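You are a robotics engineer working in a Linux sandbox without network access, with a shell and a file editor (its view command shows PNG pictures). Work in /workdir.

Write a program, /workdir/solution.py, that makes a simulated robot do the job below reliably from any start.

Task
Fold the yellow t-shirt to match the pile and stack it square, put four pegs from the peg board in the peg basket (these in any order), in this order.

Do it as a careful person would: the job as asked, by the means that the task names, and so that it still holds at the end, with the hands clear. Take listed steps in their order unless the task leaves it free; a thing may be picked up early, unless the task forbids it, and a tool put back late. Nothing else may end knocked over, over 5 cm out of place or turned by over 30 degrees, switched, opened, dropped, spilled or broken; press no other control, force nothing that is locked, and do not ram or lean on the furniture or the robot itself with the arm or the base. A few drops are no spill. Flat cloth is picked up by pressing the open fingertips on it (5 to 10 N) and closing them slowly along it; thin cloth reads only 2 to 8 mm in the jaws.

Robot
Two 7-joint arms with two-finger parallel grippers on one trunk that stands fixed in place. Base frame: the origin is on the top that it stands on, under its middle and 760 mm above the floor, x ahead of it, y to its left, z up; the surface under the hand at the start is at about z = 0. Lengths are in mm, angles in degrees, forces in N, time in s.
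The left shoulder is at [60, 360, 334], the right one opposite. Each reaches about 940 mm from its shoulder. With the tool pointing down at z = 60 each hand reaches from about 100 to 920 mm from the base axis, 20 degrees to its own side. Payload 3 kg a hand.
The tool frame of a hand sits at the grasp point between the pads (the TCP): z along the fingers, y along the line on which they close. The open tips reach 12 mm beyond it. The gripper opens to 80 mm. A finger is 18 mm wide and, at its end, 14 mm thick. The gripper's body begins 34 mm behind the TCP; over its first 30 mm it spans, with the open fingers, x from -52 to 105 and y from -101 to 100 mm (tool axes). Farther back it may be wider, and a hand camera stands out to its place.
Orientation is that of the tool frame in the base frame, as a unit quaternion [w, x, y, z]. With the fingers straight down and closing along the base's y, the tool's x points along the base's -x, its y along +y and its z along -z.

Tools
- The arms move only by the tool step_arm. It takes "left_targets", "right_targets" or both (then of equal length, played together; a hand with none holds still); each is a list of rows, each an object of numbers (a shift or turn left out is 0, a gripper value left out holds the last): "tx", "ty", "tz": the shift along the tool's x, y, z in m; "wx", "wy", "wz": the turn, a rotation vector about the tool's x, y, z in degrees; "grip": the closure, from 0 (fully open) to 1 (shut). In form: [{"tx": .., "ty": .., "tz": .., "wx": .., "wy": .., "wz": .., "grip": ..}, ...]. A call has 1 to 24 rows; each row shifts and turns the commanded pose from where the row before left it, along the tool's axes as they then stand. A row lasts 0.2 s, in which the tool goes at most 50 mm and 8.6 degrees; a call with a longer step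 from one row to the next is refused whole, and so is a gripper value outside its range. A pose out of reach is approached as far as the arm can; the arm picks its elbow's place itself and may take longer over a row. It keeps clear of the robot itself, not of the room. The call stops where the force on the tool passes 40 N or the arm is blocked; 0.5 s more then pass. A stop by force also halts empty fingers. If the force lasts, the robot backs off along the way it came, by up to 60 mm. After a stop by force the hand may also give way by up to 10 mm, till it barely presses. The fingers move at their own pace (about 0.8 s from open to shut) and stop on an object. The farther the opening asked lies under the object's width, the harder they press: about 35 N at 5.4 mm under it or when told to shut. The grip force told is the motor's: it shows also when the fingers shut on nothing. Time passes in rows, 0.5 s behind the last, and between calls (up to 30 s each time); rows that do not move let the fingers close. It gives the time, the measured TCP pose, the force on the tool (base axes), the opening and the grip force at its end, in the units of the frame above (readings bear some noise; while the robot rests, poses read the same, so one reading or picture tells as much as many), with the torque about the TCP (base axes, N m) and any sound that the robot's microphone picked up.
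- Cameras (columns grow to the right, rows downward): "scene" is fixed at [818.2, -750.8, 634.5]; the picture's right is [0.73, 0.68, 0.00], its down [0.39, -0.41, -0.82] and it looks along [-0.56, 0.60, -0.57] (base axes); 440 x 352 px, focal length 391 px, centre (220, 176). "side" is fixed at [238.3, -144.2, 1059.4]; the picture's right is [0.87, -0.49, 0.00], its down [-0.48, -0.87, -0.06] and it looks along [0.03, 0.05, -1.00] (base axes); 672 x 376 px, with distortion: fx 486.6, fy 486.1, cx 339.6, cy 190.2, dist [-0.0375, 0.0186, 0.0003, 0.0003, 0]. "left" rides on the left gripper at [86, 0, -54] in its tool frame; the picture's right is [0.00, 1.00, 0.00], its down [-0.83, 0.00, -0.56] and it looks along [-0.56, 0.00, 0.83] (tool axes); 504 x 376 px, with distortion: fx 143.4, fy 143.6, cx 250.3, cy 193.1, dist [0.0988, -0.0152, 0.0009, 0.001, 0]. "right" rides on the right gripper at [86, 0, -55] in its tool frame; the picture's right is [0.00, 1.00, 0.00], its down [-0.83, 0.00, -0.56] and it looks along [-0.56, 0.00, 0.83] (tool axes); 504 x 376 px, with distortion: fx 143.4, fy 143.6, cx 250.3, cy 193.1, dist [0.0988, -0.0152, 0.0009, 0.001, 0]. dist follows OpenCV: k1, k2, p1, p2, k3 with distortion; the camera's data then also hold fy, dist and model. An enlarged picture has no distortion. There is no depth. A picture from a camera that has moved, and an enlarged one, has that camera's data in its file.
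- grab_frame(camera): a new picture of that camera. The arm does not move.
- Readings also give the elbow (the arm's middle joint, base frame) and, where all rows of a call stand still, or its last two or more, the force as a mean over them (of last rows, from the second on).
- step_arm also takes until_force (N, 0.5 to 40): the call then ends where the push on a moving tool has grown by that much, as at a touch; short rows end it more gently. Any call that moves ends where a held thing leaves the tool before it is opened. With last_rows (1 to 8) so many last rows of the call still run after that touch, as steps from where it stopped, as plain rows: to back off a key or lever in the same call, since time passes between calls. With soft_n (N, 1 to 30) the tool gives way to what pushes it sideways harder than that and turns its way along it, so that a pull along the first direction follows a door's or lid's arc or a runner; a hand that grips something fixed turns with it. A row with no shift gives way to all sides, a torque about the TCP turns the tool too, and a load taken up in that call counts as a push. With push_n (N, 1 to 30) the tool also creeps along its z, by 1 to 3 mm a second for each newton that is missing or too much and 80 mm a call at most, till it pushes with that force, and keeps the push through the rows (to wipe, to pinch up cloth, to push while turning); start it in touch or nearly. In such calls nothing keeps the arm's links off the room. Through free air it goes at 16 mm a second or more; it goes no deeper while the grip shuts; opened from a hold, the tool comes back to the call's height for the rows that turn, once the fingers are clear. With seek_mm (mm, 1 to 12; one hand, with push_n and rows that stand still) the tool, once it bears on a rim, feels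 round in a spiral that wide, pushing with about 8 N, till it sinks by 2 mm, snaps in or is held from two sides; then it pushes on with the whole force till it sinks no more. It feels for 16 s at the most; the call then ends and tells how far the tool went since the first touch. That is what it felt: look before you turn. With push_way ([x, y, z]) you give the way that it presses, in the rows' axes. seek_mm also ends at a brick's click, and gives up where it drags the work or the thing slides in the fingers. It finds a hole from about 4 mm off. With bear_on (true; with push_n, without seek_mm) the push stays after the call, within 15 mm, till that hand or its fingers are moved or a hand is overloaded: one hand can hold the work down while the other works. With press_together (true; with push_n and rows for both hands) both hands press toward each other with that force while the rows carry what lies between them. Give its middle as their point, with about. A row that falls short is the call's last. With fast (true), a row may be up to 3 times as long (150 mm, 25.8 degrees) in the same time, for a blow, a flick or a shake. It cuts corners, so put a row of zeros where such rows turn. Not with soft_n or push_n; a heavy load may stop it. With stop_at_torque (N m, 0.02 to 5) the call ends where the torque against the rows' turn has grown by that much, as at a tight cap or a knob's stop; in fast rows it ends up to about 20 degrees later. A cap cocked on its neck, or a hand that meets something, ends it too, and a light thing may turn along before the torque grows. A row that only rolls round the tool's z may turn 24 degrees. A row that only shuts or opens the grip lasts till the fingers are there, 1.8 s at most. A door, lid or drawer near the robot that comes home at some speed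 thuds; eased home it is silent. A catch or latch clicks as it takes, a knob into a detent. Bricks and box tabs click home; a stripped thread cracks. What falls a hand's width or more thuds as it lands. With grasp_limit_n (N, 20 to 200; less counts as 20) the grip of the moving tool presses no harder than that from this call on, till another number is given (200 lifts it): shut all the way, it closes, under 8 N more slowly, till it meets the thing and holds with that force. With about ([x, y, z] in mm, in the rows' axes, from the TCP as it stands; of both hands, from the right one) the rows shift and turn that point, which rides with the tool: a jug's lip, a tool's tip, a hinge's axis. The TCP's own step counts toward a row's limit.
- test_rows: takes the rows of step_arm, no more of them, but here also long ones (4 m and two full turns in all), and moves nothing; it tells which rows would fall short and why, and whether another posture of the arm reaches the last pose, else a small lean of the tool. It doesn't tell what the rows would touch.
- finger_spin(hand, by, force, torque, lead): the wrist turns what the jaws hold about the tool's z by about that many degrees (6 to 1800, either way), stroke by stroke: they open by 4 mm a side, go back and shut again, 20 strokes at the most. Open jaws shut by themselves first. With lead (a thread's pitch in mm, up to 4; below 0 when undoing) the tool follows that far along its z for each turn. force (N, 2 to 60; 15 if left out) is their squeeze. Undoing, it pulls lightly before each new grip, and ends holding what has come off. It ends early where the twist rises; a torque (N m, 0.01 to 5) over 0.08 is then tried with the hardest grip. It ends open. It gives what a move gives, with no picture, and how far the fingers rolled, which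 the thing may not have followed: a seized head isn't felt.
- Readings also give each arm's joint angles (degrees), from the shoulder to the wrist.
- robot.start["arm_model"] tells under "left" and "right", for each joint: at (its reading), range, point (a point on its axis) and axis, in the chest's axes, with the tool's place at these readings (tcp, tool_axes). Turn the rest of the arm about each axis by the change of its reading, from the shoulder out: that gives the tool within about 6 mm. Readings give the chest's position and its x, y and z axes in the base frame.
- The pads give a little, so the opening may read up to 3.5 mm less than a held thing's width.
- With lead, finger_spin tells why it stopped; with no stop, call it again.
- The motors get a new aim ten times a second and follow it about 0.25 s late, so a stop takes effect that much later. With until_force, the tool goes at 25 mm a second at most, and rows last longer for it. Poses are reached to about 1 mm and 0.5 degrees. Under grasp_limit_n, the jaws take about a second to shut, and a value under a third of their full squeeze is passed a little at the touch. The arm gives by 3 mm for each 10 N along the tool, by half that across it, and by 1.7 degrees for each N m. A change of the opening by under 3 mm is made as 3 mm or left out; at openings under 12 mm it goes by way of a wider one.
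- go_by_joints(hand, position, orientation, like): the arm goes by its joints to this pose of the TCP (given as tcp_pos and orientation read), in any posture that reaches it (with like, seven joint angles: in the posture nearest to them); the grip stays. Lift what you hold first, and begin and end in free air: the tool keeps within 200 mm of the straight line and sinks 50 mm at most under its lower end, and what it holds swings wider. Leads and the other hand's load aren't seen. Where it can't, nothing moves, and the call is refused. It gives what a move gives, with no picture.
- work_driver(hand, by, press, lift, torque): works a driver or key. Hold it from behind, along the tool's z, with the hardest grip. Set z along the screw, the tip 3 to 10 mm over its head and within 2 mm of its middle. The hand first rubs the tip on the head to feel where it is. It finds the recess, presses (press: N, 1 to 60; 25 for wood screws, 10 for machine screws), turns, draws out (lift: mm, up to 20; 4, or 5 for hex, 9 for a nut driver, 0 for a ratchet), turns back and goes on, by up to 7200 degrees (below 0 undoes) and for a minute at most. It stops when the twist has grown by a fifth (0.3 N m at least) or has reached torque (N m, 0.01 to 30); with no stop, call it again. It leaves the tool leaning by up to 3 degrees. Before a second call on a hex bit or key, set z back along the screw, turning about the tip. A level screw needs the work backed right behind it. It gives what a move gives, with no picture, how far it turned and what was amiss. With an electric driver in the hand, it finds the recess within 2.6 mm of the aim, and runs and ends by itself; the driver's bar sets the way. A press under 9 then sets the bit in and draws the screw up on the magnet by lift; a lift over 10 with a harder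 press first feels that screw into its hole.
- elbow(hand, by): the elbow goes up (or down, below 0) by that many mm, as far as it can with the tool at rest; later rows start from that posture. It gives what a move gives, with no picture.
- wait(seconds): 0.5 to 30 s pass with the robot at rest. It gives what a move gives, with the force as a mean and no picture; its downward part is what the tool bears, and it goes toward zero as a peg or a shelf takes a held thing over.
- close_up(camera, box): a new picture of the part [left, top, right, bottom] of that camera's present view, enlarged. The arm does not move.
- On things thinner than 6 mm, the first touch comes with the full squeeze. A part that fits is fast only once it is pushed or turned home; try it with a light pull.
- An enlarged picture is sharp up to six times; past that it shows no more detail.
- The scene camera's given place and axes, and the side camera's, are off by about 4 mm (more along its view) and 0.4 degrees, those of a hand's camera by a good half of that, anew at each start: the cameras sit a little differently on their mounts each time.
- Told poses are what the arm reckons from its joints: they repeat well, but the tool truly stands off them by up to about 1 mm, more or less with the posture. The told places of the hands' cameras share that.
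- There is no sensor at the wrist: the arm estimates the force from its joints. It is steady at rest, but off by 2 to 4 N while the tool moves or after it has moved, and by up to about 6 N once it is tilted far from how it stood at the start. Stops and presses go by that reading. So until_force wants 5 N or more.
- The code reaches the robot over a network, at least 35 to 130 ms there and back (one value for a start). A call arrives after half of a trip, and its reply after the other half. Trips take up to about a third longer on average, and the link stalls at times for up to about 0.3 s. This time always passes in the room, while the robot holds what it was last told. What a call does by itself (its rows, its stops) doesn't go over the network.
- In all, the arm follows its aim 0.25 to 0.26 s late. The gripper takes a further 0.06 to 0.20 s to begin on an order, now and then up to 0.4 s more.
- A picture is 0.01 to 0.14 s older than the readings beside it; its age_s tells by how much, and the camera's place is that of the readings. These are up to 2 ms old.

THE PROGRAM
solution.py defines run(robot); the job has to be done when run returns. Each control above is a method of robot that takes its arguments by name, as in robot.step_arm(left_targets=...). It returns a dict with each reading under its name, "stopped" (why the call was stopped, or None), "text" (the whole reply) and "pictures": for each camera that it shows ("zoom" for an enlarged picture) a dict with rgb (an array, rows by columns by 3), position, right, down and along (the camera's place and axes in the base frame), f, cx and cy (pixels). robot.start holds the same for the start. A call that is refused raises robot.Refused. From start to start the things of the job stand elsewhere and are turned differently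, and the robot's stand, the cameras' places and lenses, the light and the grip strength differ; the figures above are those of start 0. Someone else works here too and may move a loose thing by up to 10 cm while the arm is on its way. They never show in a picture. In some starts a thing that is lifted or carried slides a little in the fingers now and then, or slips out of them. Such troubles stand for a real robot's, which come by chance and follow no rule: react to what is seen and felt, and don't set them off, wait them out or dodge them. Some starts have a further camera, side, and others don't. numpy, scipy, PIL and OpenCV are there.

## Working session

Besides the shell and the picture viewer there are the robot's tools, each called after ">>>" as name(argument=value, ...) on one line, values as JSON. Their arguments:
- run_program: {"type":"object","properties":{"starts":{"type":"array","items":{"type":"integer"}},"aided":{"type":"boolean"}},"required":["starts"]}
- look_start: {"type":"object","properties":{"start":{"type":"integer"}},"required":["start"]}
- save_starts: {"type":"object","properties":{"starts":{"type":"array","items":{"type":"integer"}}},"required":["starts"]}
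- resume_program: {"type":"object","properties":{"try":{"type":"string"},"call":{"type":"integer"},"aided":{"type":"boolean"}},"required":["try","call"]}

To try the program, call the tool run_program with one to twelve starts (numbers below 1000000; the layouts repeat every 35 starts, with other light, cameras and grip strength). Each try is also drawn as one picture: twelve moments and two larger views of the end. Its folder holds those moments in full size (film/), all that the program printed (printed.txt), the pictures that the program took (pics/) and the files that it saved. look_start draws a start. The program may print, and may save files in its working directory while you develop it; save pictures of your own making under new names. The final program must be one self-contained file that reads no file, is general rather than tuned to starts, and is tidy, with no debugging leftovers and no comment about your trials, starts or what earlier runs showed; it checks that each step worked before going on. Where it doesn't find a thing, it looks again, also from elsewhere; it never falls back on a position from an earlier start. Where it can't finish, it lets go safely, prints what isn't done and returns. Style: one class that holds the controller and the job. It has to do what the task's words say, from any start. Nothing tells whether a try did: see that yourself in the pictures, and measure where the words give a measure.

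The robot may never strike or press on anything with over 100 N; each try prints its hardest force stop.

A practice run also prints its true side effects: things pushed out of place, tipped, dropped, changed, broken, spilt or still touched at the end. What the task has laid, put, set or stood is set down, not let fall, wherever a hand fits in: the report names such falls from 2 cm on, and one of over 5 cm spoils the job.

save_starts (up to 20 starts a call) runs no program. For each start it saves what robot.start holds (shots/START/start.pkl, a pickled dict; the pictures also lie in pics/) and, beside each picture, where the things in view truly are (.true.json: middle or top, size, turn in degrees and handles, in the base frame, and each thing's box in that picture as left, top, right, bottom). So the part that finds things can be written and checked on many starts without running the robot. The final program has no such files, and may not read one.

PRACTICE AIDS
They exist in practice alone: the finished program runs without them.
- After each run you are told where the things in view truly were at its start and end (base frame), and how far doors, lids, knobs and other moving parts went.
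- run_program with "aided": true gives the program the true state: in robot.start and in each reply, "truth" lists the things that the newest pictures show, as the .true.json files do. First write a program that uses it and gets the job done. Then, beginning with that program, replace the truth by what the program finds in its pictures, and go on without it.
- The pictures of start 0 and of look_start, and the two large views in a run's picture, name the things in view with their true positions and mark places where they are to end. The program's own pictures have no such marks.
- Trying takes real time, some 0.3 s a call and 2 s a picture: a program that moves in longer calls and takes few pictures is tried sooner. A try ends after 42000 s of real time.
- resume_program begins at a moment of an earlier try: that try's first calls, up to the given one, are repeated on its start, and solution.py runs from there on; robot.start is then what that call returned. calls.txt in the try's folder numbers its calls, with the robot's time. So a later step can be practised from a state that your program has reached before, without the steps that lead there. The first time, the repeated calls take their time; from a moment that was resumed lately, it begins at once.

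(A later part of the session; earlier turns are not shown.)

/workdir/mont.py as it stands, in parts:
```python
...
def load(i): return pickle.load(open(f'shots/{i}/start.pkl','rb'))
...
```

View /workdir/tmp/m_scene0.png

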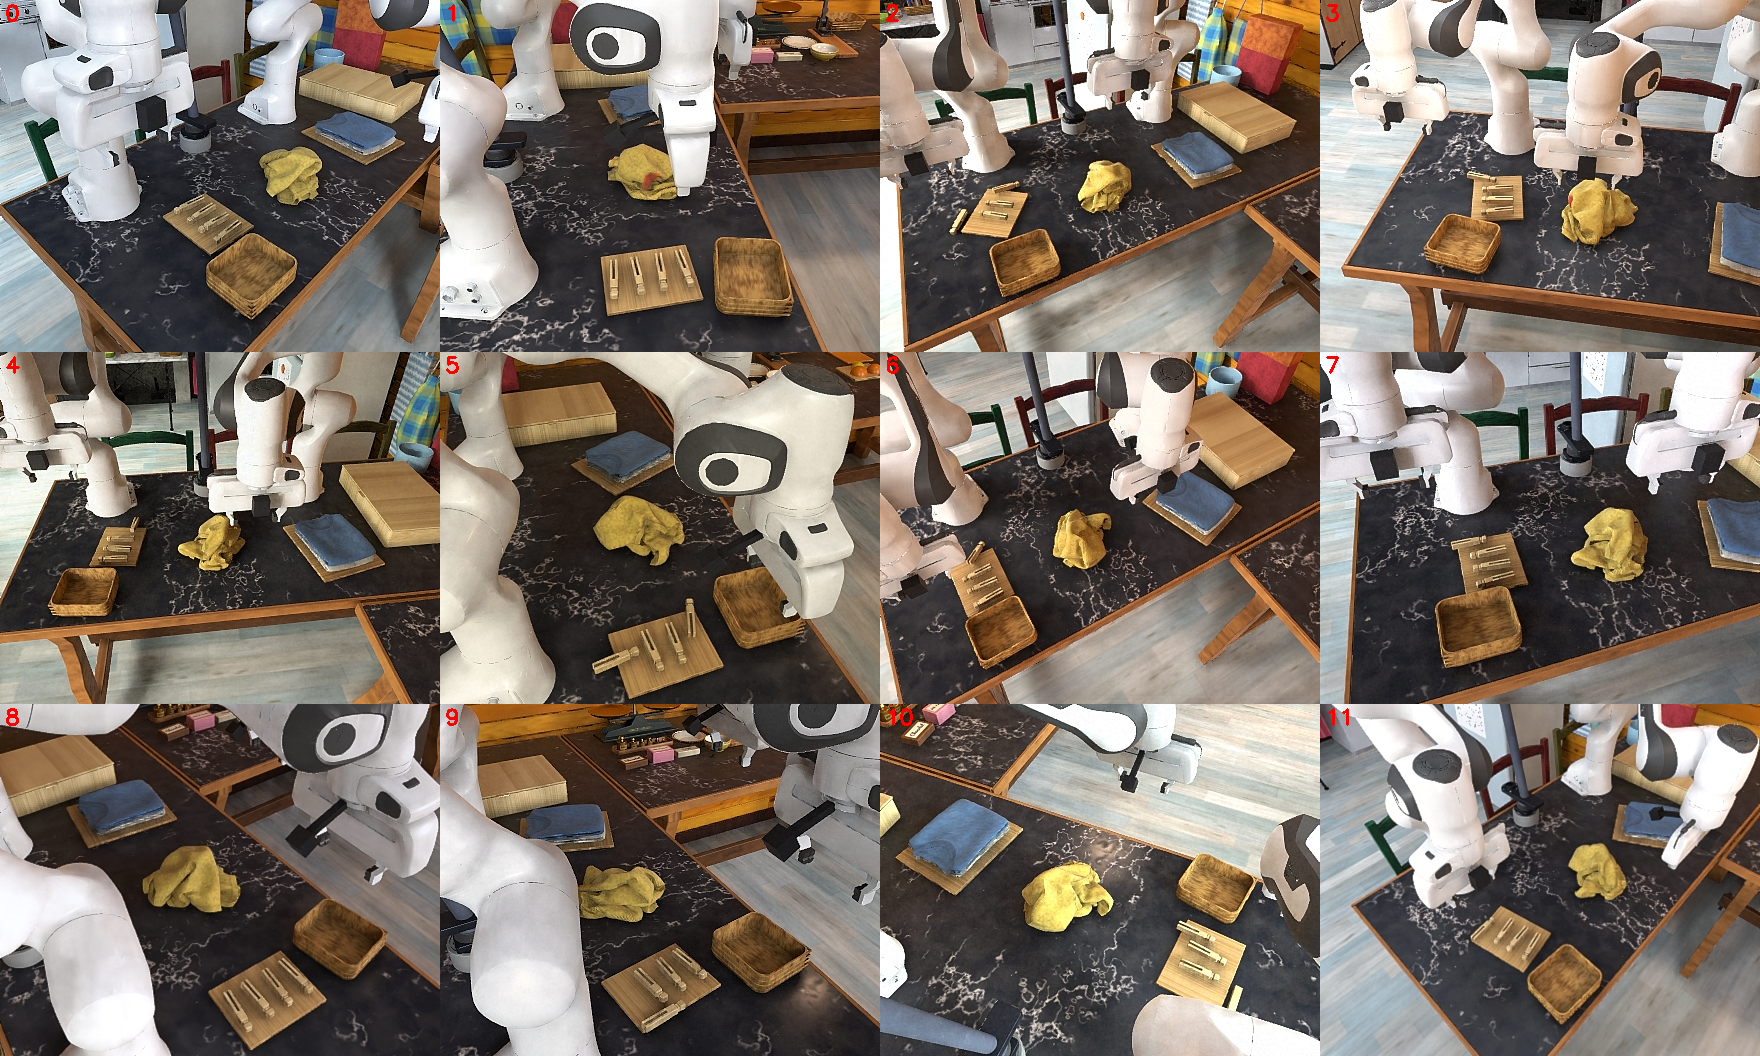

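View /workdir/tmp/m_side0.png

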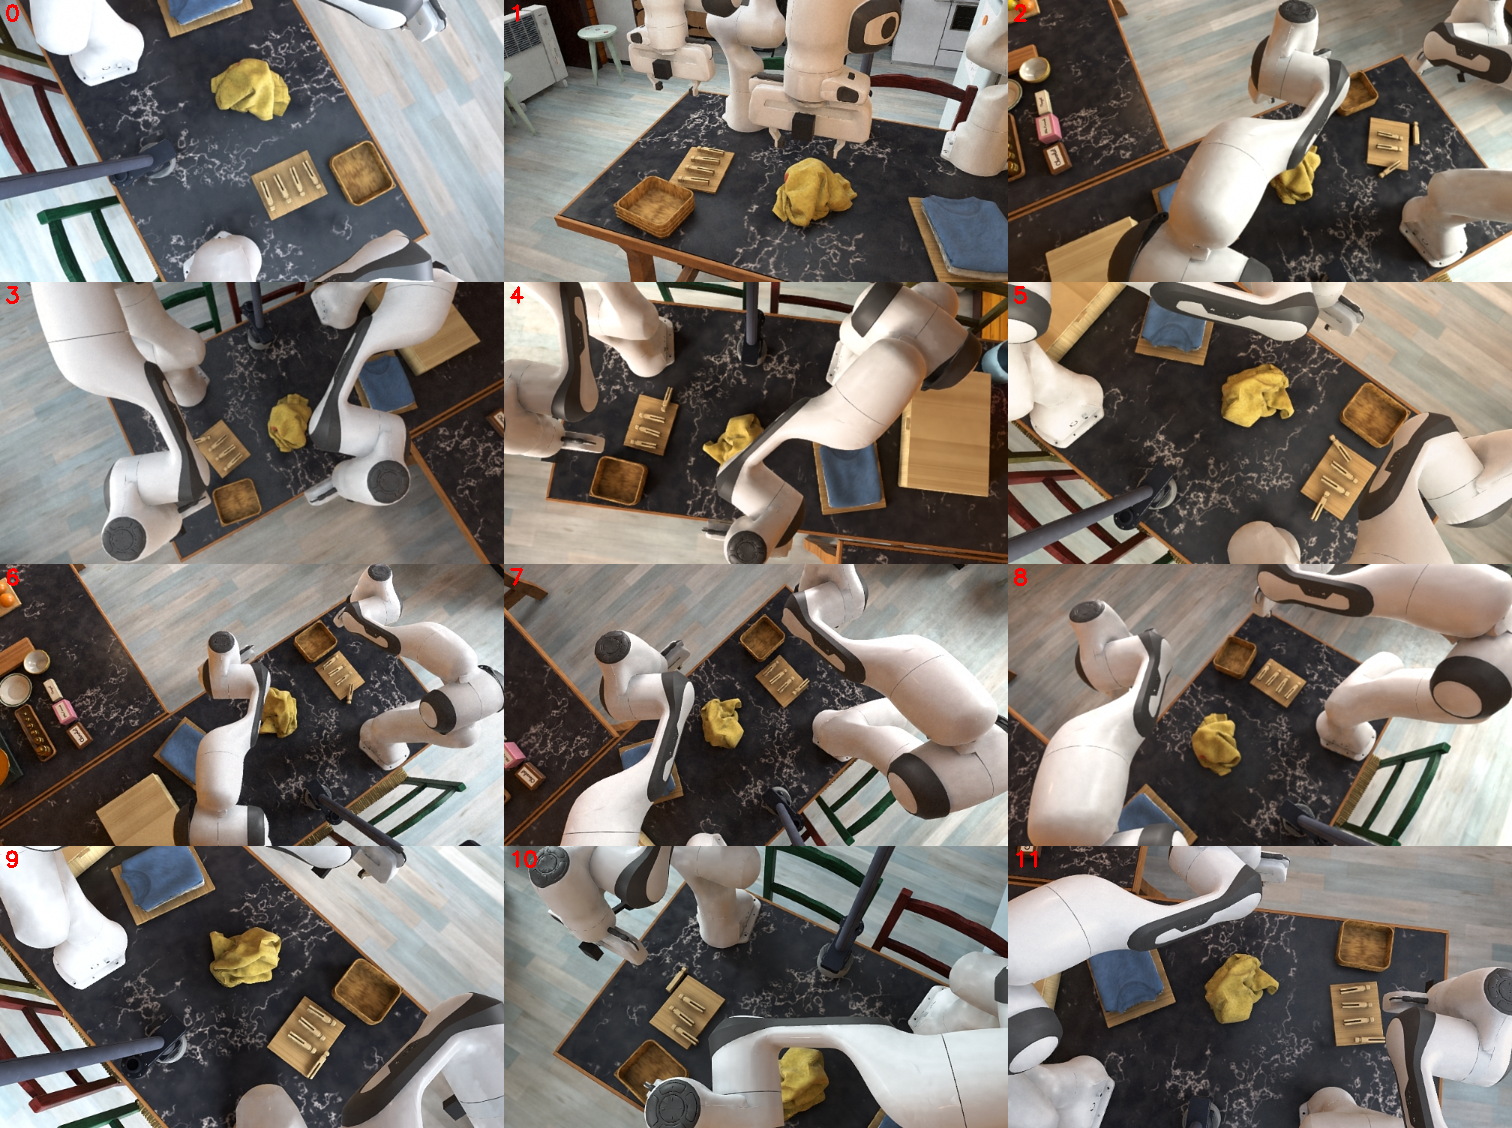

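View /workdir/tmp/m_scene1.png

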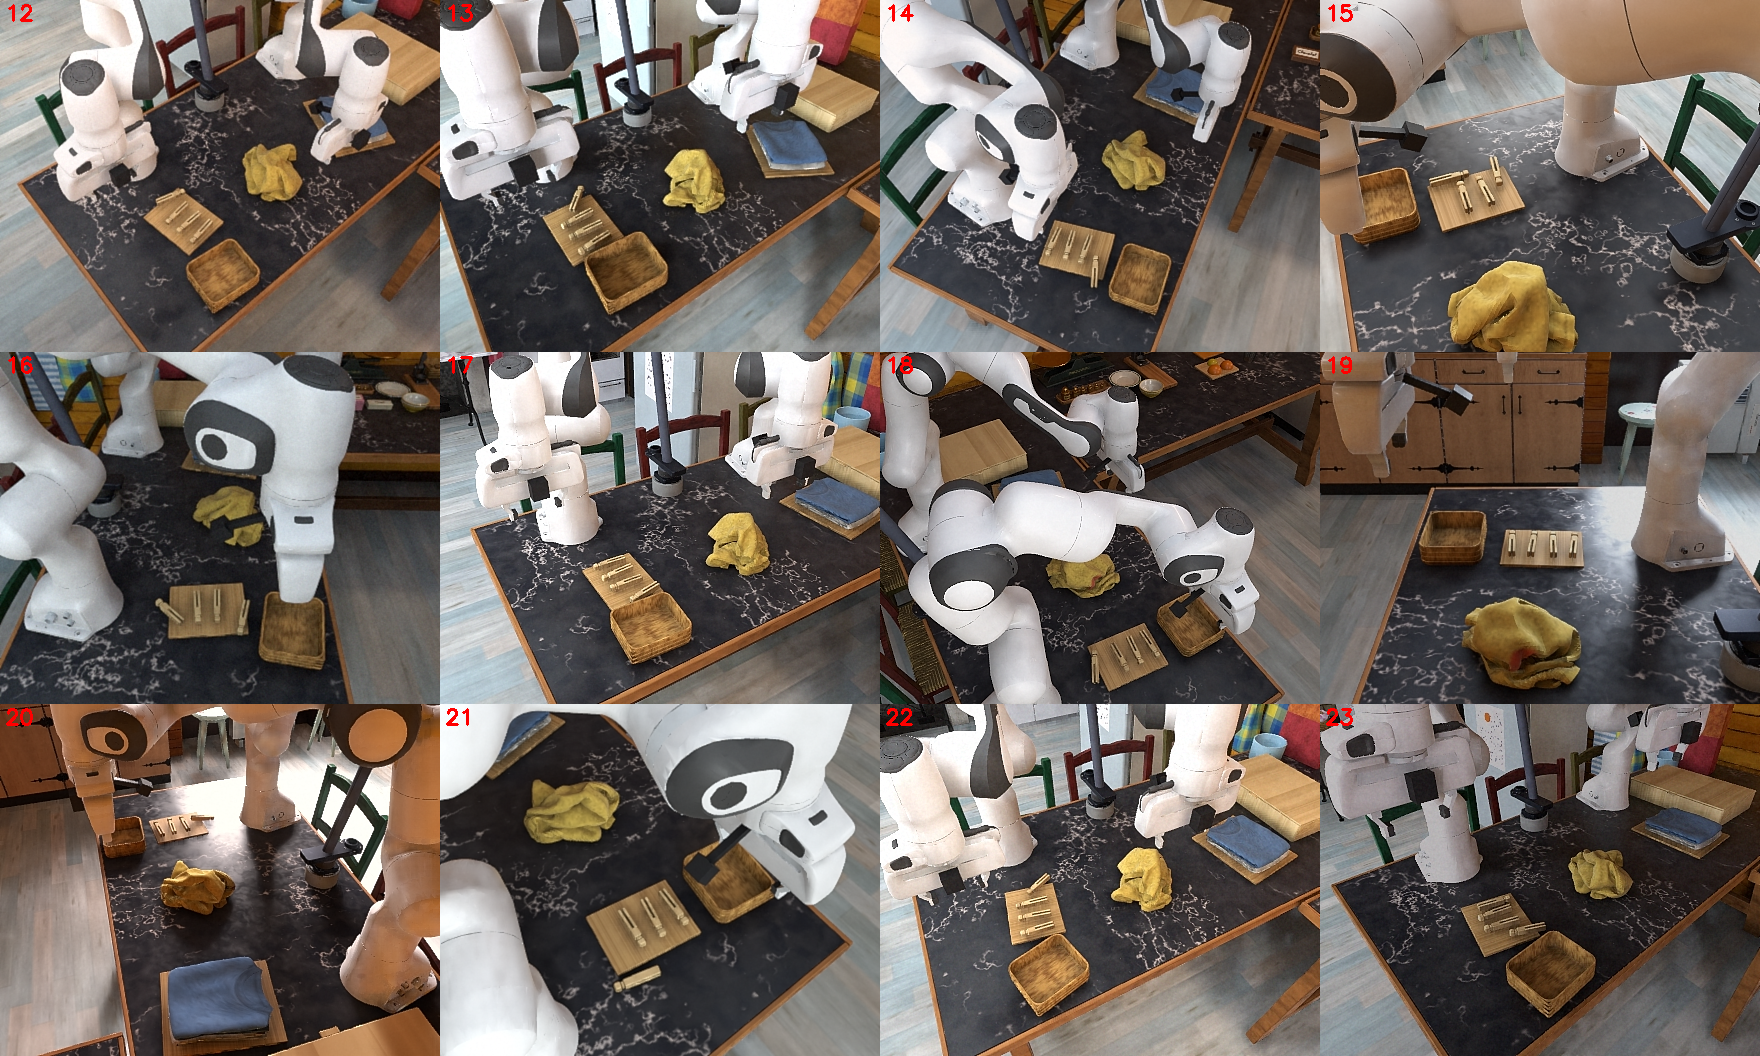

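View /workdir/tmp/m_scene2.png

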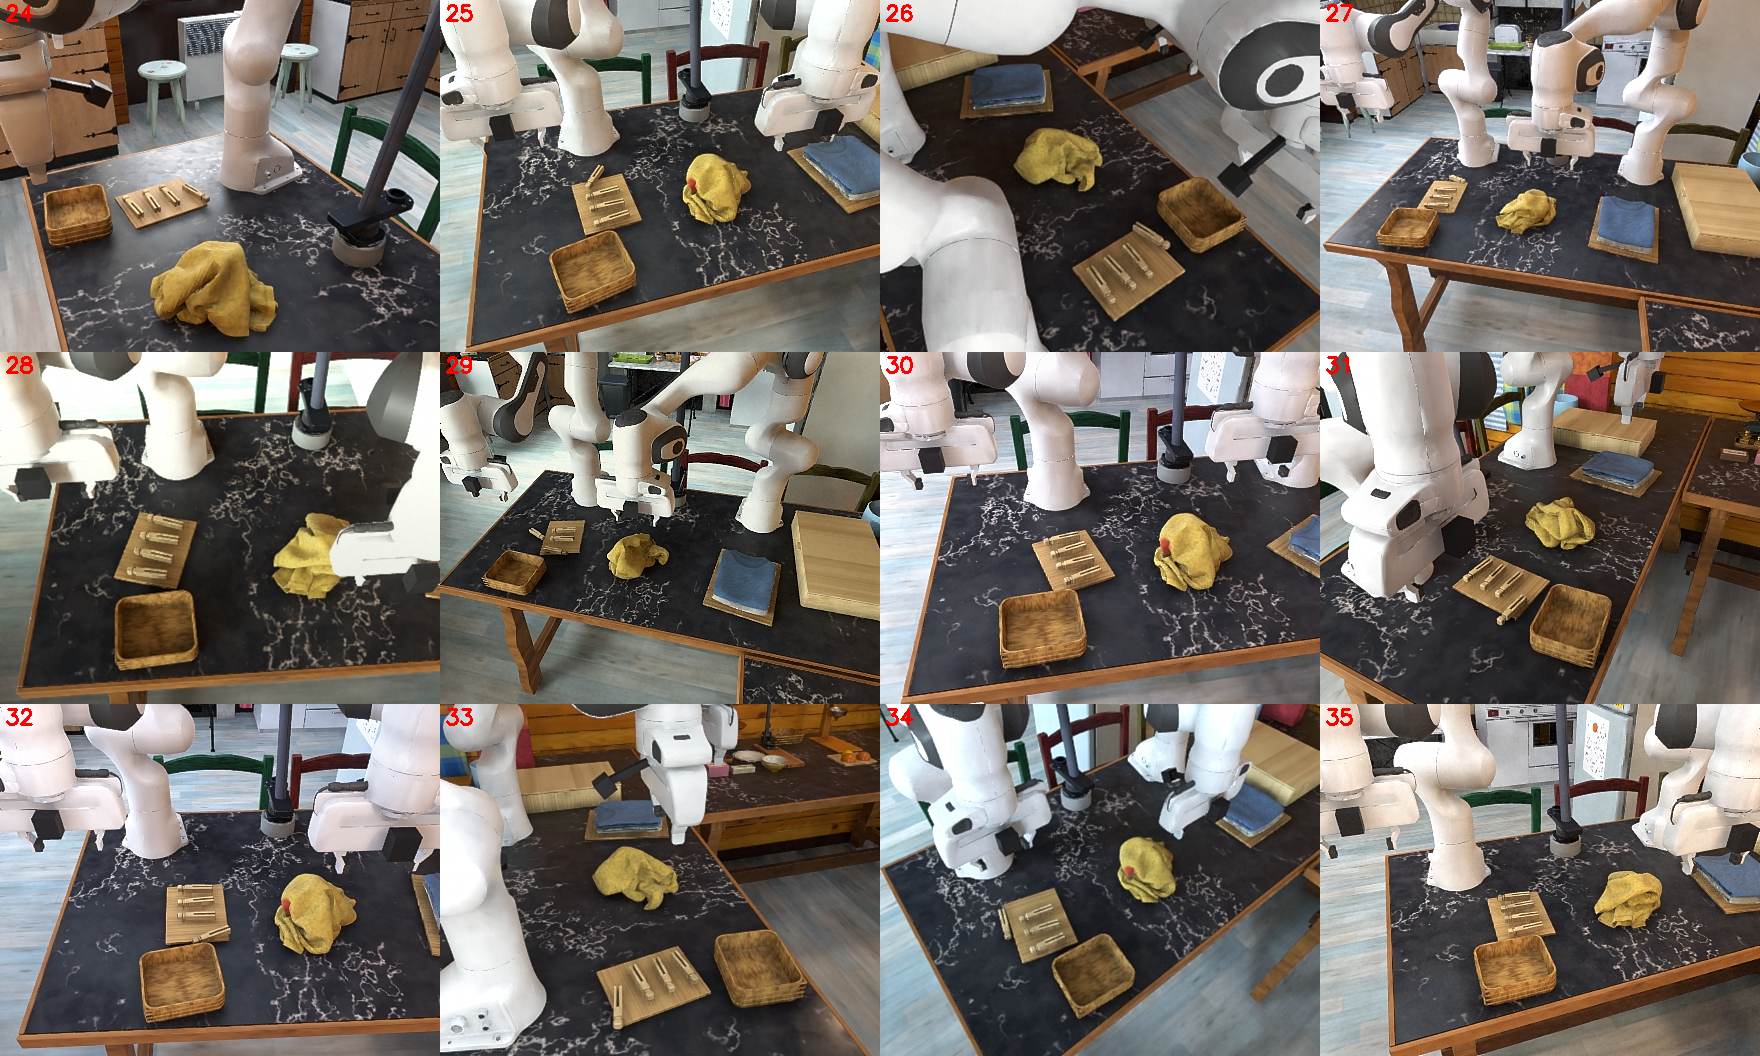

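```bash
cd /workdir; python3 - <<'E'
import json,glob,pickle
for i in range(40):
    d=pickle.load(open(f'/workdir/shots/{i}/start.pkl','rb'))
    for t in json.load(open(f'/workdir/shots/{i}/pics/000_scene.true.json'))['things']:
        if t['name'].startswith('yellow'): print(i,t['own_corners'],t['neck'],t['top_z'], d['chest position'], {c:(p['rgb'].shape[:2],p['f']) for c,p in d['pictures'].items()})
        if i in (6,27) and not t['name'].startswith('peg'): print('   ',t)
E
```

```text
0 [[265.0, 45.0, 2.0], [320.0, 51.0, 1.0], [372.0, -49.0, 1.0], [276.0, 128.0, 1.0]] [423.0, 26.0, 4.0] 98.0 [0.1, -0.2, 334.0] {'scene': ((352, 440), 391.4), 'right': ((376, 504), 143.4), 'left': ((376, 504), 143.4), 'side': ((376, 672), 486.6)}
1 [[439.0, -65.0, 2.0], [384.0, -71.0, 1.0], [332.0, 29.0, 1.0], [428.0, -148.0, 1.0]] [281.0, -46.0, 4.0] 98.0 [0.1, -0.2, 333.9] {'scene': ((352, 440), 425.3), 'right': ((376, 504), 143.4), 'left': ((376, 504), 143.4), 'side': ((376, 672), 486.6)}
2 [[315.0, -55.0, 2.0], [370.0, -49.0, 1.0], [422.0, -149.0, 1.0], [326.0, 28.0, 1.0]] [473.0, -74.0, 4.0] 98.0 [0.0, -0.0, 334.2] {'scene': ((352, 440), 322.9), 'right': ((376, 504), 143.4), 'left': ((376, 504), 143.4), 'side': ((376, 672), 466.1)}
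3 [[439.0, -65.0, 2.0], [384.0, -71.0, 1.0], [332.0, 29.0, 1.0], [428.0, -148.0, 1.0]] [281.0, -46.0, 4.0] 98.0 [0.0, 0.0, 334.1] {'scene': ((352, 440), 483.6), 'right': ((376, 504), 143.4), 'left': ((376, 504), 143.4), 'side': ((376, 672), 354.4)}
4 [[342.0, 43.0, 1.0], [345.0, -9.0, 1.0], [346.0, -107.0, 1.0], [267.0, 46.0, 1.0]] [340.0, -13.0, 46.0] 97.0 [0.0, -0.0, 334.0] {'scene': ((352, 440), 349.2), 'right': ((376, 504), 143.4), 'left': ((376, 504), 143.4), 'side': ((376, 672), 481.4)}
5 [[392.0, -7.0, 1.0], [395.0, -59.0, 1.0], [396.0, -157.0, 1.0], [317.0, -4.0, 1.0]] [390.0, -63.0, 46.0] 97.0 [0.1, 0.1, 334.0] {'scene': ((352, 440), 447.0), 'right': ((376, 504), 143.4), 'left': ((376, 504), 143.4), 'side': ((376, 672), 486.6)}
6 [[362.0, -113.0, 1.0], [359.0, -61.0, 1.0], [358.0, 37.0, 1.0], [437.0, -116.0, 1.0]] [364.0, -57.0, 46.0] 97.0 [-0.0, -0.1, 333.9] {'scene': ((352, 440), 357.4), 'right': ((376, 504), 143.4), 'left': ((376, 504), 143.4), 'side': ((376, 672), 486.6)}
    {'name': 'yellow t-shirt', 'centre': [378.0, -75.0, 30.0], 'corners': [[273.0, -80.0, 3.0], [379.0, -168.0, 7.0], [483.0, -102.0, 30.0], [357.0, 47.0, 23.0]], 'top_z': 97.0, 'own_corners': [[362.0, -113.0, 1.0], [359.0, -61.0, 1.0], [358.0, 37.0, 1.0], [437.0, -116.0, 1.0]], 'lies_open': 0.2, 'neck': [364.0, -57.0, 46.0], 'box': [173, 157, 231, 217]}
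    {'name': 'folded blue t-shirt', 'centre': [432.0, 319.0, 41.0], 'size': [189.0, 229.0, 21.0], 'yaw': 108.0, 'tilt': 0, 'foot_top_z': [31.0, 52.0], 'box': [276, 119, 355, 179]}
    {'name': 'folded white t-shirt', 'centre': [428.0, 321.0, 20.0], 'size': [189.0, 229.0, 21.0], 'yaw': 107.0, 'tilt': 0, 'foot_top_z': [8.0, 32.0], 'box': [276, 149, 354, 183]}
    {'name': 'linen board', 'centre': [431.0, 322.0, 5.0], 'size': [210.0, 260.0, 10.0], 'yaw': 108.0, 'tilt': 0, 'foot_top_z': [0.0, 10.0], 'box': [262, 137, 362, 194]}
7 [[392.0, -7.0, 1.0], [395.0, -59.0, 1.0], [396.0, -157.0, 1.0], [317.0, -4.0, 1.0]] [390.0, -63.0, 46.0] 97.0 [-0.3, 0.1, 333.9] {'scene': ((352, 440), 393.1), 'right': ((376, 504), 143.4), 'left': ((376, 504), 143.4), 'side': ((376, 672), 341.0)}
8 [[315.0, -55.0, 2.0], [370.0, -49.0, 1.0], [422.0, -149.0, 1.0], [326.0, 28.0, 1.0]] [473.0, -74.0, 4.0] 98.0 [0.1, -0.0, 333.9] {'scene': ((352, 440), 456.1), 'right': ((376, 504), 143.4), 'left': ((376, 504), 143.4), 'side': ((376, 672), 371.9)}
9 [[312.0, -13.0, 1.0], [309.0, 39.0, 1.0], [308.0, 137.0, 1.0], [387.0, -16.0, 1.0]] [314.0, 43.0, 46.0] 97.0 [-0.2, -0.0, 334.0] {'scene': ((352, 440), 468.5), 'right': ((376, 504), 143.4), 'left': ((376, 504), 143.4), 'side': ((376, 672), 486.6)}
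10 [[392.0, 93.0, 1.0], [395.0, 41.0, 1.0], [396.0, -57.0, 1.0], [317.0, 96.0, 1.0]] [390.0, 37.0, 46.0] 97.0 [0.2, 0.1, 333.9] {'scene': ((352, 440), 440.1), 'right': ((376, 504), 143.4), 'left': ((376, 504), 143.4), 'side': ((376, 672), 486.6)}
11 [[392.0, -7.0, 1.0], [395.0, -59.0, 1.0], [396.0, -157.0, 1.0], [317.0, -4.0, 1.0]] [390.0, -63.0, 46.0] 97.0 [0.0, -0.1, 333.9] {'scene': ((352, 440), 323.4), 'right': ((376, 504), 143.4), 'left': ((376, 504), 143.4), 'side': ((376, 672), 486.6)}
12 [[362.0, -113.0, 1.0], [359.0, -61.0, 1.0], [358.0, 37.0, 1.0], [437.0, -116.0, 1.0]] [364.0, -57.0, 46.0] 97.0 [0.0, -0.1, 334.0] {'scene': ((352, 440), 461.5), 'right': ((376, 504), 143.4), 'left': ((376, 504), 143.4), 'side': ((376, 672), 486.6)}
13 [[392.0, -7.0, 1.0], [395.0, -59.0, 1.0], [396.0, -157.0, 1.0], [317.0, -4.0, 1.0]] [390.0, -63.0, 46.0] 97.0 [-0.1, 0.1, 334.1] {'scene': ((352, 440), 349.4), 'right': ((376, 504), 143.4), 'left': ((376, 504), 143.4), 'side': ((376, 672), 366.8)}
14 [[362.0, -113.0, 1.0], [359.0, -61.0, 1.0], [358.0, 37.0, 1.0], [437.0, -116.0, 1.0]] [364.0, -57.0, 46.0] 97.0 [0.2, 0.2, 334.0] {'scene': ((352, 440), 457.8), 'right': ((376, 504), 143.4), 'left': ((376, 504), 143.4), 'side': ((376, 672), 401.5)}
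15 [[439.0, -15.0, 2.0], [384.0, -21.0, 1.0], [332.0, 79.0, 1.0], [428.0, -98.0, 1.0]] [281.0, 4.0, 4.0] 98.0 [-0.0, 0.1, 334.1] {'scene': ((352, 440), 483.6), 'right': ((376, 504), 143.4), 'left': ((376, 504), 143.4), 'side': ((376, 672), 471.0)}
16 [[315.0, -55.0, 2.0], [370.0, -49.0, 1.0], [422.0, -149.0, 1.0], [326.0, 28.0, 1.0]] [473.0, -74.0, 4.0] 98.0 [0.0, -0.2, 333.8] {'scene': ((352, 440), 383.7), 'right': ((376, 504), 143.4), 'left': ((376, 504), 143.4), 'side': ((376, 672), 482.4)}
17 [[392.0, 43.0, 1.0], [395.0, -9.0, 1.0], [396.0, -107.0, 1.0], [317.0, 46.0, 1.0]] [390.0, -13.0, 46.0] 97.0 [0.0, -0.1, 334.1] {'scene': ((352, 440), 483.6), 'right': ((376, 504), 143.4), 'left': ((376, 504), 143.4), 'side': ((376, 672), 432.9)}
18 [[439.0, -65.0, 2.0], [384.0, -71.0, 1.0], [332.0, 29.0, 1.0], [428.0, -148.0, 1.0]] [281.0, -46.0, 4.0] 98.0 [0.1, -0.1, 334.1] {'scene': ((352, 440), 473.9), 'right': ((376, 504), 143.4), 'left': ((376, 504), 143.4), 'side': ((376, 672), 467.6)}
19 [[315.0, -55.0, 2.0], [370.0, -49.0, 1.0], [422.0, -149.0, 1.0], [326.0, 28.0, 1.0]] [473.0, -74.0, 4.0] 98.0 [-0.2, -0.1, 334.0] {'scene': ((352, 440), 483.6), 'right': ((376, 504), 143.4), 'left': ((376, 504), 143.4), 'side': ((376, 672), 486.6)}
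20 [[392.0, -7.0, 1.0], [395.0, -59.0, 1.0], [396.0, -157.0, 1.0], [317.0, -4.0, 1.0]] [390.0, -63.0, 46.0] 97.0 [0.1, 0.1, 334.0] {'scene': ((352, 440), 401.9), 'right': ((376, 504), 143.4), 'left': ((376, 504), 143.4), 'side': ((376, 672), 486.6)}
21 [[362.0, -13.0, 1.0], [359.0, 39.0, 1.0], [358.0, 137.0, 1.0], [437.0, -16.0, 1.0]] [364.0, 43.0, 46.0] 97.0 [0.0, 0.0, 334.1] {'scene': ((352, 440), 483.6), 'right': ((376, 504), 143.4), 'left': ((376, 504), 143.4), 'side': ((376, 672), 486.6)}
22 [[392.0, -7.0, 1.0], [395.0, -59.0, 1.0], [396.0, -157.0, 1.0], [317.0, -4.0, 1.0]] [390.0, -63.0, 46.0] 97.0 [0.1, 0.1, 334.1] {'scene': ((352, 440), 349.4), 'right': ((376, 504), 143.4), 'left': ((376, 504), 143.4), 'side': ((376, 672), 486.6)}
23 [[362.0, -113.0, 1.0], [359.0, -61.0, 1.0], [358.0, 37.0, 1.0], [437.0, -116.0, 1.0]] [364.0, -57.0, 46.0] 97.0 [-0.1, 0.2, 334.0] {'scene': ((352, 440), 356.0), 'right': ((376, 504), 143.4), 'left': ((376, 504), 143.4), 'side': ((376, 672), 366.2)}
24 [[389.0, -15.0, 2.0], [334.0, -21.0, 1.0], [282.0, 79.0, 1.0], [378.0, -98.0, 1.0]] [231.0, 4.0, 4.0] 98.0 [-0.1, 0.1, 333.9] {'scene': ((352, 440), 443.4), 'right': ((376, 504), 143.4), 'left': ((376, 504), 143.4), 'side': ((376, 672), 427.1)}
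25 [[439.0, -65.0, 2.0], [384.0, -71.0, 1.0], [332.0, 29.0, 1.0], [428.0, -148.0, 1.0]] [281.0, -46.0, 4.0] 98.0 [-0.1, 0.3, 334.1] {'scene': ((352, 440), 384.7), 'right': ((376, 504), 143.4), 'left': ((376, 504), 143.4), 'side': ((376, 672), 486.6)}
26 [[392.0, 93.0, 1.0], [395.0, 41.0, 1.0], [396.0, -57.0, 1.0], [317.0, 96.0, 1.0]] [390.0, 37.0, 46.0] 97.0 [0.1, -0.0, 334.0] {'scene': ((352, 440), 449.3), 'right': ((376, 504), 143.4), 'left': ((376, 504), 143.4), 'side': ((376, 672), 415.1)}
27 [[315.0, -55.0, 2.0], [370.0, -49.0, 1.0], [422.0, -149.0, 1.0], [326.0, 28.0, 1.0]] [473.0, -74.0, 4.0] 98.0 [-0.0, -0.1, 334.0] {'scene': ((352, 440), 308.0), 'right': ((376, 504), 143.4), 'left': ((376, 504), 143.4), 'side': ((376, 672), 439.3)}
    {'name': 'yellow t-shirt', 'centre': [386.0, -47.0, 30.0], 'corners': [[278.0, -46.0, 11.0], [426.0, -161.0, 8.0], [482.0, -65.0, 3.0], [372.0, 42.0, 9.0]], 'top_z': 98.0, 'own_corners': [[315.0, -55.0, 2.0], [370.0, -49.0, 1.0], [422.0, -149.0, 1.0], [326.0, 28.0, 1.0]], 'lies_open': 0.2, 'neck': [473.0, -74.0, 4.0], 'box': [176, 189, 236, 234]}
    {'name': 'folded blue t-shirt', 'centre': [387.0, 281.0, 41.0], 'size': [189.0, 229.0, 21.0], 'yaw': 83.0, 'tilt': 0, 'foot_top_z': [31.0, 52.0], 'box': [277, 196, 335, 248]}
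    {'name': 'folded white t-shirt', 'centre': [386.0, 292.0, 20.0], 'size': [189.0, 229.0, 21.0], 'yaw': 81.0, 'tilt': 0, 'foot_top_z': [8.0, 32.0], 'box': [277, 236, 333, 254]}
    {'name': 'linen board', 'centre': [387.0, 283.0, 5.0], 'size': [210.0, 260.0, 10.0], 'yaw': 82.0, 'tilt': 0, 'foot_top_z': [0.0, 10.0], 'box': [268, 197, 339, 264]}
28 [[315.0, -55.0, 2.0], [370.0, -49.0, 1.0], [422.0, -149.0, 1.0], [326.0, 28.0, 1.0]] [473.0, -74.0, 4.0] 98.0 [-0.1, 0.1, 333.9] {'scene': ((352, 440), 454.1), 'right': ((376, 504), 143.4), 'left': ((376, 504), 143.4), 'side': ((376, 672), 486.6)}
29 [[362.0, -113.0, 1.0], [359.0, -61.0, 1.0], [358.0, 37.0, 1.0], [437.0, -116.0, 1.0]] [364.0, -57.0, 46.0] 97.0 [0.0, 0.0, 333.9] {'scene': ((352, 440), 324.5), 'right': ((376, 504), 143.4), 'left': ((376, 504), 143.4), 'side': ((376, 672), 422.7)}
30 [[439.0, -65.0, 2.0], [384.0, -71.0, 1.0], [332.0, 29.0, 1.0], [428.0, -148.0, 1.0]] [281.0, -46.0, 4.0] 98.0 [-0.2, -0.1, 334.1] {'scene': ((352, 440), 415.3), 'right': ((376, 504), 143.4), 'left': ((376, 504), 143.4), 'side': ((376, 672), 342.7)}
31 [[312.0, -63.0, 1.0], [309.0, -11.0, 1.0], [308.0, 87.0, 1.0], [387.0, -66.0, 1.0]] [314.0, -7.0, 46.0] 97.0 [0.2, 0.1, 334.0] {'scene': ((352, 440), 386.9), 'right': ((376, 504), 143.4), 'left': ((376, 504), 143.4), 'side': ((376, 672), 486.6)}
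32 [[439.0, 35.0, 2.0], [384.0, 29.0, 1.0], [332.0, 129.0, 1.0], [428.0, -48.0, 1.0]] [281.0, 54.0, 4.0] 98.0 [0.0, -0.1, 334.0] {'scene': ((352, 440), 405.6), 'right': ((376, 504), 143.4), 'left': ((376, 504), 143.4), 'side': ((376, 672), 486.6)}
33 [[392.0, -7.0, 1.0], [395.0, -59.0, 1.0], [396.0, -157.0, 1.0], [317.0, -4.0, 1.0]] [390.0, -63.0, 46.0] 97.0 [0.1, -0.1, 334.0] {'scene': ((352, 440), 429.4), 'right': ((376, 504), 143.4), 'left': ((376, 504), 143.4), 'side': ((376, 672), 401.9)}
34 [[439.0, -15.0, 2.0], [384.0, -21.0, 1.0], [332.0, 79.0, 1.0], [428.0, -98.0, 1.0]] [281.0, 4.0, 4.0] 98.0 [0.2, -0.1, 334.0] {'scene': ((352, 440), 362.0), 'right': ((376, 504), 143.4), 'left': ((376, 504), 143.4), 'side': ((376, 672), 425.1)}
35 [[265.0, 45.0, 2.0], [320.0, 51.0, 1.0], [372.0, -49.0, 1.0], [276.0, 128.0, 1.0]] [423.0, 26.0, 4.0] 98.0 [-0.1, -0.2, 333.9] {'scene': ((352, 440), 395.3), 'right': ((376, 504), 143.4), 'left': ((376, 504), 143.4), 'side': ((376, 672), 403.3)}
36 [[439.0, -65.0, 2.0], [384.0, -71.0, 1.0], [332.0, 29.0, 1.0], [428.0, -148.0, 1.0]] [281.0, -46.0, 4.0] 98.0 [0.1, -0.0, 333.9] {'scene': ((352, 440), 419.2), 'right': ((376, 504), 143.4), 'left': ((376, 504), 143.4), 'side': ((376, 672), 486.6)}
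37 [[315.0, -55.0, 2.0], [370.0, -49.0, 1.0], [422.0, -149.0, 1.0], [326.0, 28.0, 1.0]] [473.0, -74.0, 4.0] 98.0 [-0.2, 0.0, 334.0] {'scene': ((352, 440), 450.2), 'right': ((376, 504), 143.4), 'left': ((376, 504), 143.4), 'side': ((376, 672), 486.6)}
38 [[439.0, -65.0, 2.0], [384.0, -71.0, 1.0], [332.0, 29.0, 1.0], [428.0, -148.0, 1.0]] [281.0, -46.0, 4.0] 98.0 [-0.1, 0.2, 334.0] {'scene': ((352, 440), 421.6), 'right': ((376, 504), 143.4), 'left': ((376, 504), 143.4), 'side': ((376, 672), 486.6)}
39 [[342.0, 43.0, 1.0], [345.0, -9.0, 1.0], [346.0, -107.0, 1.0], [267.0, 46.0, 1.0]] [340.0, -13.0, 46.0] 97.0 [-0.0, 0.1, 334.0] {'scene': ((352, 440), 404.1), 'right': ((376, 504), 143.4), 'left': ((376, 504), 143.4), 'side': ((376, 672), 437.0)}
```

```bash
cd /workdir; mkdir -p dev; cat > dev/lib0.py <<'E'
import time, pickle, os
import numpy as np, cv2
from scipy.spatial.transform import Rotation as Rot, Slerp

def down(yaw=0.0, pitch=0.0, roll=0.0):
    base = np.diag([-1.0, 1.0, -1.0])
    return Rot.from_euler('ZYX', [yaw, -pitch, roll], degrees=True).as_matrix() @ base

class Bot:
    def __init__(s, robot):
        s.robot = robot; s.r = robot.start; s.t0 = time.time(); s.n = 0
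        s.grip = {h: 0.0 if s.r[h+'_gripper_width'] > 40 else 1.0 for h in ('left','right')}
    def pos(s, h): return np.array(s.r[h+'_tcp_pos'], float)
    def rot(s, h):
        w,x,y,z = s.r[h+'_orientation']; return Rot.from_quat([x,y,z,w]).as_matrix()
    def log(s, *a):
        r = s.r
        print('[%.0fs|%.1f]' % (time.time()-s.t0, r['time_s']), *a, 'L', r['left_tcp_pos'], r['left_ft_force'], r['left_gripper_width'], 'R', r['right_tcp_pos'], r['right_ft_force'], r['right_gripper_width'], r.get('stopped'), flush=True)
    def shirt(s, r=None):
        for t in (r or s.r).get('truth', []) or []:
            if t['name'].startswith('yellow'): return t
    def call(s, name, **kw):
        r = getattr(s.robot, name)(**kw)
        if 'left_tcp_pos' in r: s.r = r
        return r
    def pic(s, cam, name=None, box=None):
        r = s.robot.close_up(camera=cam, box=list(box)) if box is not None else s.robot.grab_frame(camera=cam)
        p = r['pictures']['zoom' if box is not None else cam]
        if name:
            cv2.imwrite(name+'.png', p['rgb'][:,:,::-1]); pickle.dump((p, r.get('truth'), {k:v for k,v in s.r.items() if k!='pictures'}), open(name+'.pkl','wb'))
        s.last = r
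        return p
    def play(s, tracks, **kw):
        """tracks: hand -> list of (pos, R, grip)"""
        n = len(next(iter(tracks.values())))
        for i in range(0, n, 24):
            args = {}
            for h, tr in tracks.items():
                p, R = s.pos(h), s.rot(h); rows = []
                for q, Q, g in tr[i:i+24]:
                    d = R.T @ (q-p)/1000; w = Rot.from_matrix(R.T@Q).as_rotvec(degrees=True)
                    row = dict(tx=d[0], ty=d[1], tz=d[2], wx=w[0], wy=w[1], wz=w[2])
                    if g is not None: row['grip'] = g; s.grip[h] = g
                    rows.append({k: float(v) for k,v in row.items()}); p, R = q, Q
                args[h+'_targets'] = rows
            r = s.call('step_arm', **args, **kw)
            if r['stopped']: break
        return r
    def move(s, step=42, hold=0, opts={}, **goals):
        """goals: hand=(pos,R,grip) or list of them"""
        goals = {h: g if isinstance(g, list) else [g] for h, g in goals.items()}
        cur = {h: (s.pos(h), s.rot(h)) for h in goals}; tracks = {h: [] for h in goals}
        for k in range(max(map(len, goals.values()))):
            seg = {}; n = 1
            for h, gl in goals.items():
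                g = tuple(gl[min(k, len(gl)-1)]) + (None, None)
                p, R = cur[h]; q = p if g[0] is None else np.array(g[0], float); Q = R if g[1] is None else g[1]
                w = Rot.from_matrix(R.T@Q).as_rotvec()
                n = max(n, int(np.ceil(np.linalg.norm(q-p)/step)), int(np.ceil(np.degrees(np.linalg.norm(w))/7.5)))
                seg[h] = (p, R, q, w, g[2]); cur[h] = (q, Q)
            for h, (p, R, q, w, g) in seg.items():
                for i in range(1, n+1): tracks[h].append((p+(q-p)*i/n, R@Rot.from_rotvec(w*i/n).as_matrix(), g))
        for h in tracks: tracks[h] += [tracks[h][-1]]*hold
        return s.play(tracks, **opts)
E
cat > dev/e1.py <<'E'
def run(robot):
    b = Bot(robot); b.log('start'); print(os.getcwd(), b.r.get('truth'))
    r = b.move(left=([380,300,300], down(0,-30)), right=([300,-300,400], down(0,0)))
    b.log('moved'); print(r['text'], list(r['pictures']))
    b.pic('left','pile'); b.log('pic')
    p=b.pic('left','pile_z',[150,90,350,290]); b.log('zoom', p['rgb'].shape, {k:v for k,v in p.items() if k!='rgb'})
    print(b.last['text'], b.last.get('truth'))
    b.move(left=([336,53,300], down(0,-30))); b.log('over')
    b.pic('left','shirt_z',[170,110,330,270])
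    b.move(left=[([336,53,200], down(0,0)),([336,53,50], down(0,0))]); b.log('down')
    b.move(left=(None,None,1.0)); b.log('shut')
    b.move(left=([336,53,600],None)); b.log('lift')
    b.pic('scene','hang_scene'); print(b.shirt(b.last))
    b.move(right=([336,-330,330], down(90,56))); b.log('look')
    b.pic('right','hang_right'); print(b.shirt(b.last))
    b.pic('right','hang_right_z',[110,30,390,340])
    b.call('wait',seconds=5); b.log('wait')
E
cat dev/lib0.py dev/e1.py > solution.py
```

```text
(no output)
```

>>> run_program(starts=[0], aided=true)

```text
start 0: the program ran to its end; ended at 23 s after 13 calls; force stops 0; side effects: child tee is still touched; picture: runs/004_start0/film.png
truly, at the start (base frame, mm): yellow t-shirt middle [336.0, 53.0, 30.0], its own corners (two of the hem, then the upper outer ends) [[265.0, 45.0, 2.0], [320.0, 51.0, 1.0], [372.0, -49.0, 1.0], [276.0, 128.0, 1.0]], the middle of its top edge [423.0, 26.0, 4.0], 20% lying open; peg middle [274.0, -243.0, 18.0], turned 88.0 degrees; peg basket top [488.0, -311.0, 5.0], turned 89.0 degrees; peg middle [320.0, -246.0, 18.0], turned 83.0 degrees; peg middle [366.0, -249.0, 18.0], turned 90.0 degrees; peg middle [228.0, -240.0, 18.0], turned 81.0 degrees; peg basket middle [488.0, -311.0, 25.0], turned 89.0 degrees; peg board middle [297.0, -245.0, 5.0], turned 86.0 degrees
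truly, at the end (base frame, mm): yellow t-shirt middle [336.0, 53.0, 545.0], its own corners (two of the hem, then the upper outer ends) [[288.0, 16.0, 478.0], [307.0, 60.0, 531.0], [388.0, -13.0, 506.0], [298.0, 62.0, 372.0]], the middle of its top edge [423.0, 24.0, 525.0], 13% lying open; peg middle [274.0, -243.0, 18.0], turned 88.0 degrees; peg basket top [488.0, -311.0, 5.0], turned 89.0 degrees; peg middle [320.0, -246.0, 18.0], turned 83.0 degrees; peg middle [366.0, -249.0, 18.0], turned 90.0 degrees; peg middle [228.0, -240.0, 18.0], turned 81.0 degrees; peg board middle [297.0, -245.0, 5.0], turned 86.0 degrees; peg basket middle [488.0, -311.0, 25.0], turned 89.0 degrees
top': [488.0, -311.0, 5.0], 'size': [142.0, 122.0], 'yaw': 89.0}, {'name': 'peg', 'centre': [320.0, -246.0, 18.0], 'size': [88.0, 16.0, 16.0], 'yaw': 83.0, 'tilt': 0, 'foot_top_z': [10.0, 26.0]}, {'name': 'peg', 'centre': [366.0, -249.0, 18.0], 'size': [88.0, 16.0, 16.0], 'yaw': 90.0, 'tilt': 0, 'foot_top_z': [10.0, 26.0]}, {'name': 'peg', 'centre': [228.0, -240.0, 18.0], 'size': [88.0, 16.0, 16.0], 'yaw': 81.0, 'tilt': 0, 'foot_top_z': [10.0, 26.0]}, {'name': 'folded blue t-shirt', 'centre': [347.0, 385.0, 41.0], 'size': [189.0, 229.0, 21.0], 'yaw': 81.0, 'tilt': 0, 'foot_top_z': [31.0, 52.0]}, {'name': 'folded white t-shirt', 'centre': [347.0, 396.0, 20.0], 'size': [189.0, 229.0, 21.0], 'yaw': 80.0, 'tilt': 0, 'foot_top_z': [8.0, 32.0]}, {'name': 'linen board', 'centre': [347.0, 387.0, 5.0], 'size': [210.0, 260.0, 10.0], 'yaw': 81.0, 'tilt': 0, 'foot_top_z': [0.0, 10.0]}, {'name': 'peg board', 'centre': [297.0, -245.0, 5.0], 'size': [140.0, 180.0, 10.0], 'yaw': 86.0, 'tilt': 0, 'foot_top_z': [0.0, 10.0]}, {'name': 'peg basket', 'centre': [488.0, -311.0, 25.0], 'size': [150.0, 130.0, 50.0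], 'yaw': 89.0, 'tilt': 0, 'foot_top_z': [0.0, 50.0]}]
[14s|5.2] over L [336.5, 53.6, 300.3] [0.0, 0.2, -1.5] 80.1 R [299.7, -300.2, 400.0] [0.1, 0.8, -0.3] 80.1 None
[31s|7.8] down L [336.1, 53.4, 50.3] [1.1, 1.3, 3.9] 80.1 R [299.7, -300.4, 400.0] [-0.1, 1.1, -0.2] 80.1 None
[103s|10.9] shut L [336.3, 52.2, 50.6] [1.1, 0.6, 3.2] 9.1 R [299.7, -300.2, 400.0] [-0.1, 1.0, -0.1] 80.1 None
[192s|14.3] lift L [334.4, 53.2, 599.5] [1.1, 0.9, 0.5] 9.1 R [299.7, -300.2, 400.1] [-0.7, 0.9, -0.4] 80.1 None
{'name': 'yellow t-shirt', 'centre': [336.0, 53.0, 545.0], 'corners': [[235.0, 43.0, 445.0], [408.0, -17.0, 531.0], [417.0, 61.0, 539.0], [287.0, 101.0, 566.0]], 'top_z': 633.0, 'own_corners': [[290.0, 17.0, 477.0], [307.0, 60.0, 531.0], [388.0, -13.0, 507.0], [299.0, 65.0, 372.0]], 'lies_open': 0.13, 'neck': [423.0, 24.0, 526.0]}
[281s|17.7] look L [334.5, 53.1, 599.2] [1.0, 1.1, 1.2] 9.1 R [336.6, -330.1, 329.8] [1.5, -1.0, 0.5] 80.1 None
{'name': 'yellow t-shirt', 'centre': [336.0, 53.0, 545.0], 'corners': [[235.0, 42.0, 445.0], [407.0, -17.0, 530.0], [417.0, 62.0, 539.0], [286.0, 101.0, 565.0]], 'top_z': 633.0, 'own_corners': [[288.0, 16.0, 478.0], [307.0, 60.0, 531.0], [388.0, -13.0, 506.0], [298.0, 63.0, 372.0]], 'lies_open': 0.13, 'neck': [423.0, 24.0, 525.0]}
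[412s|23.4] wait L [334.4, 53.1, 599.0] [1.3, 1.1, 0.9] 9.1 R [336.5, -330.3, 329.8] [1.1, -1.0, -0.5] 80.1 None
```

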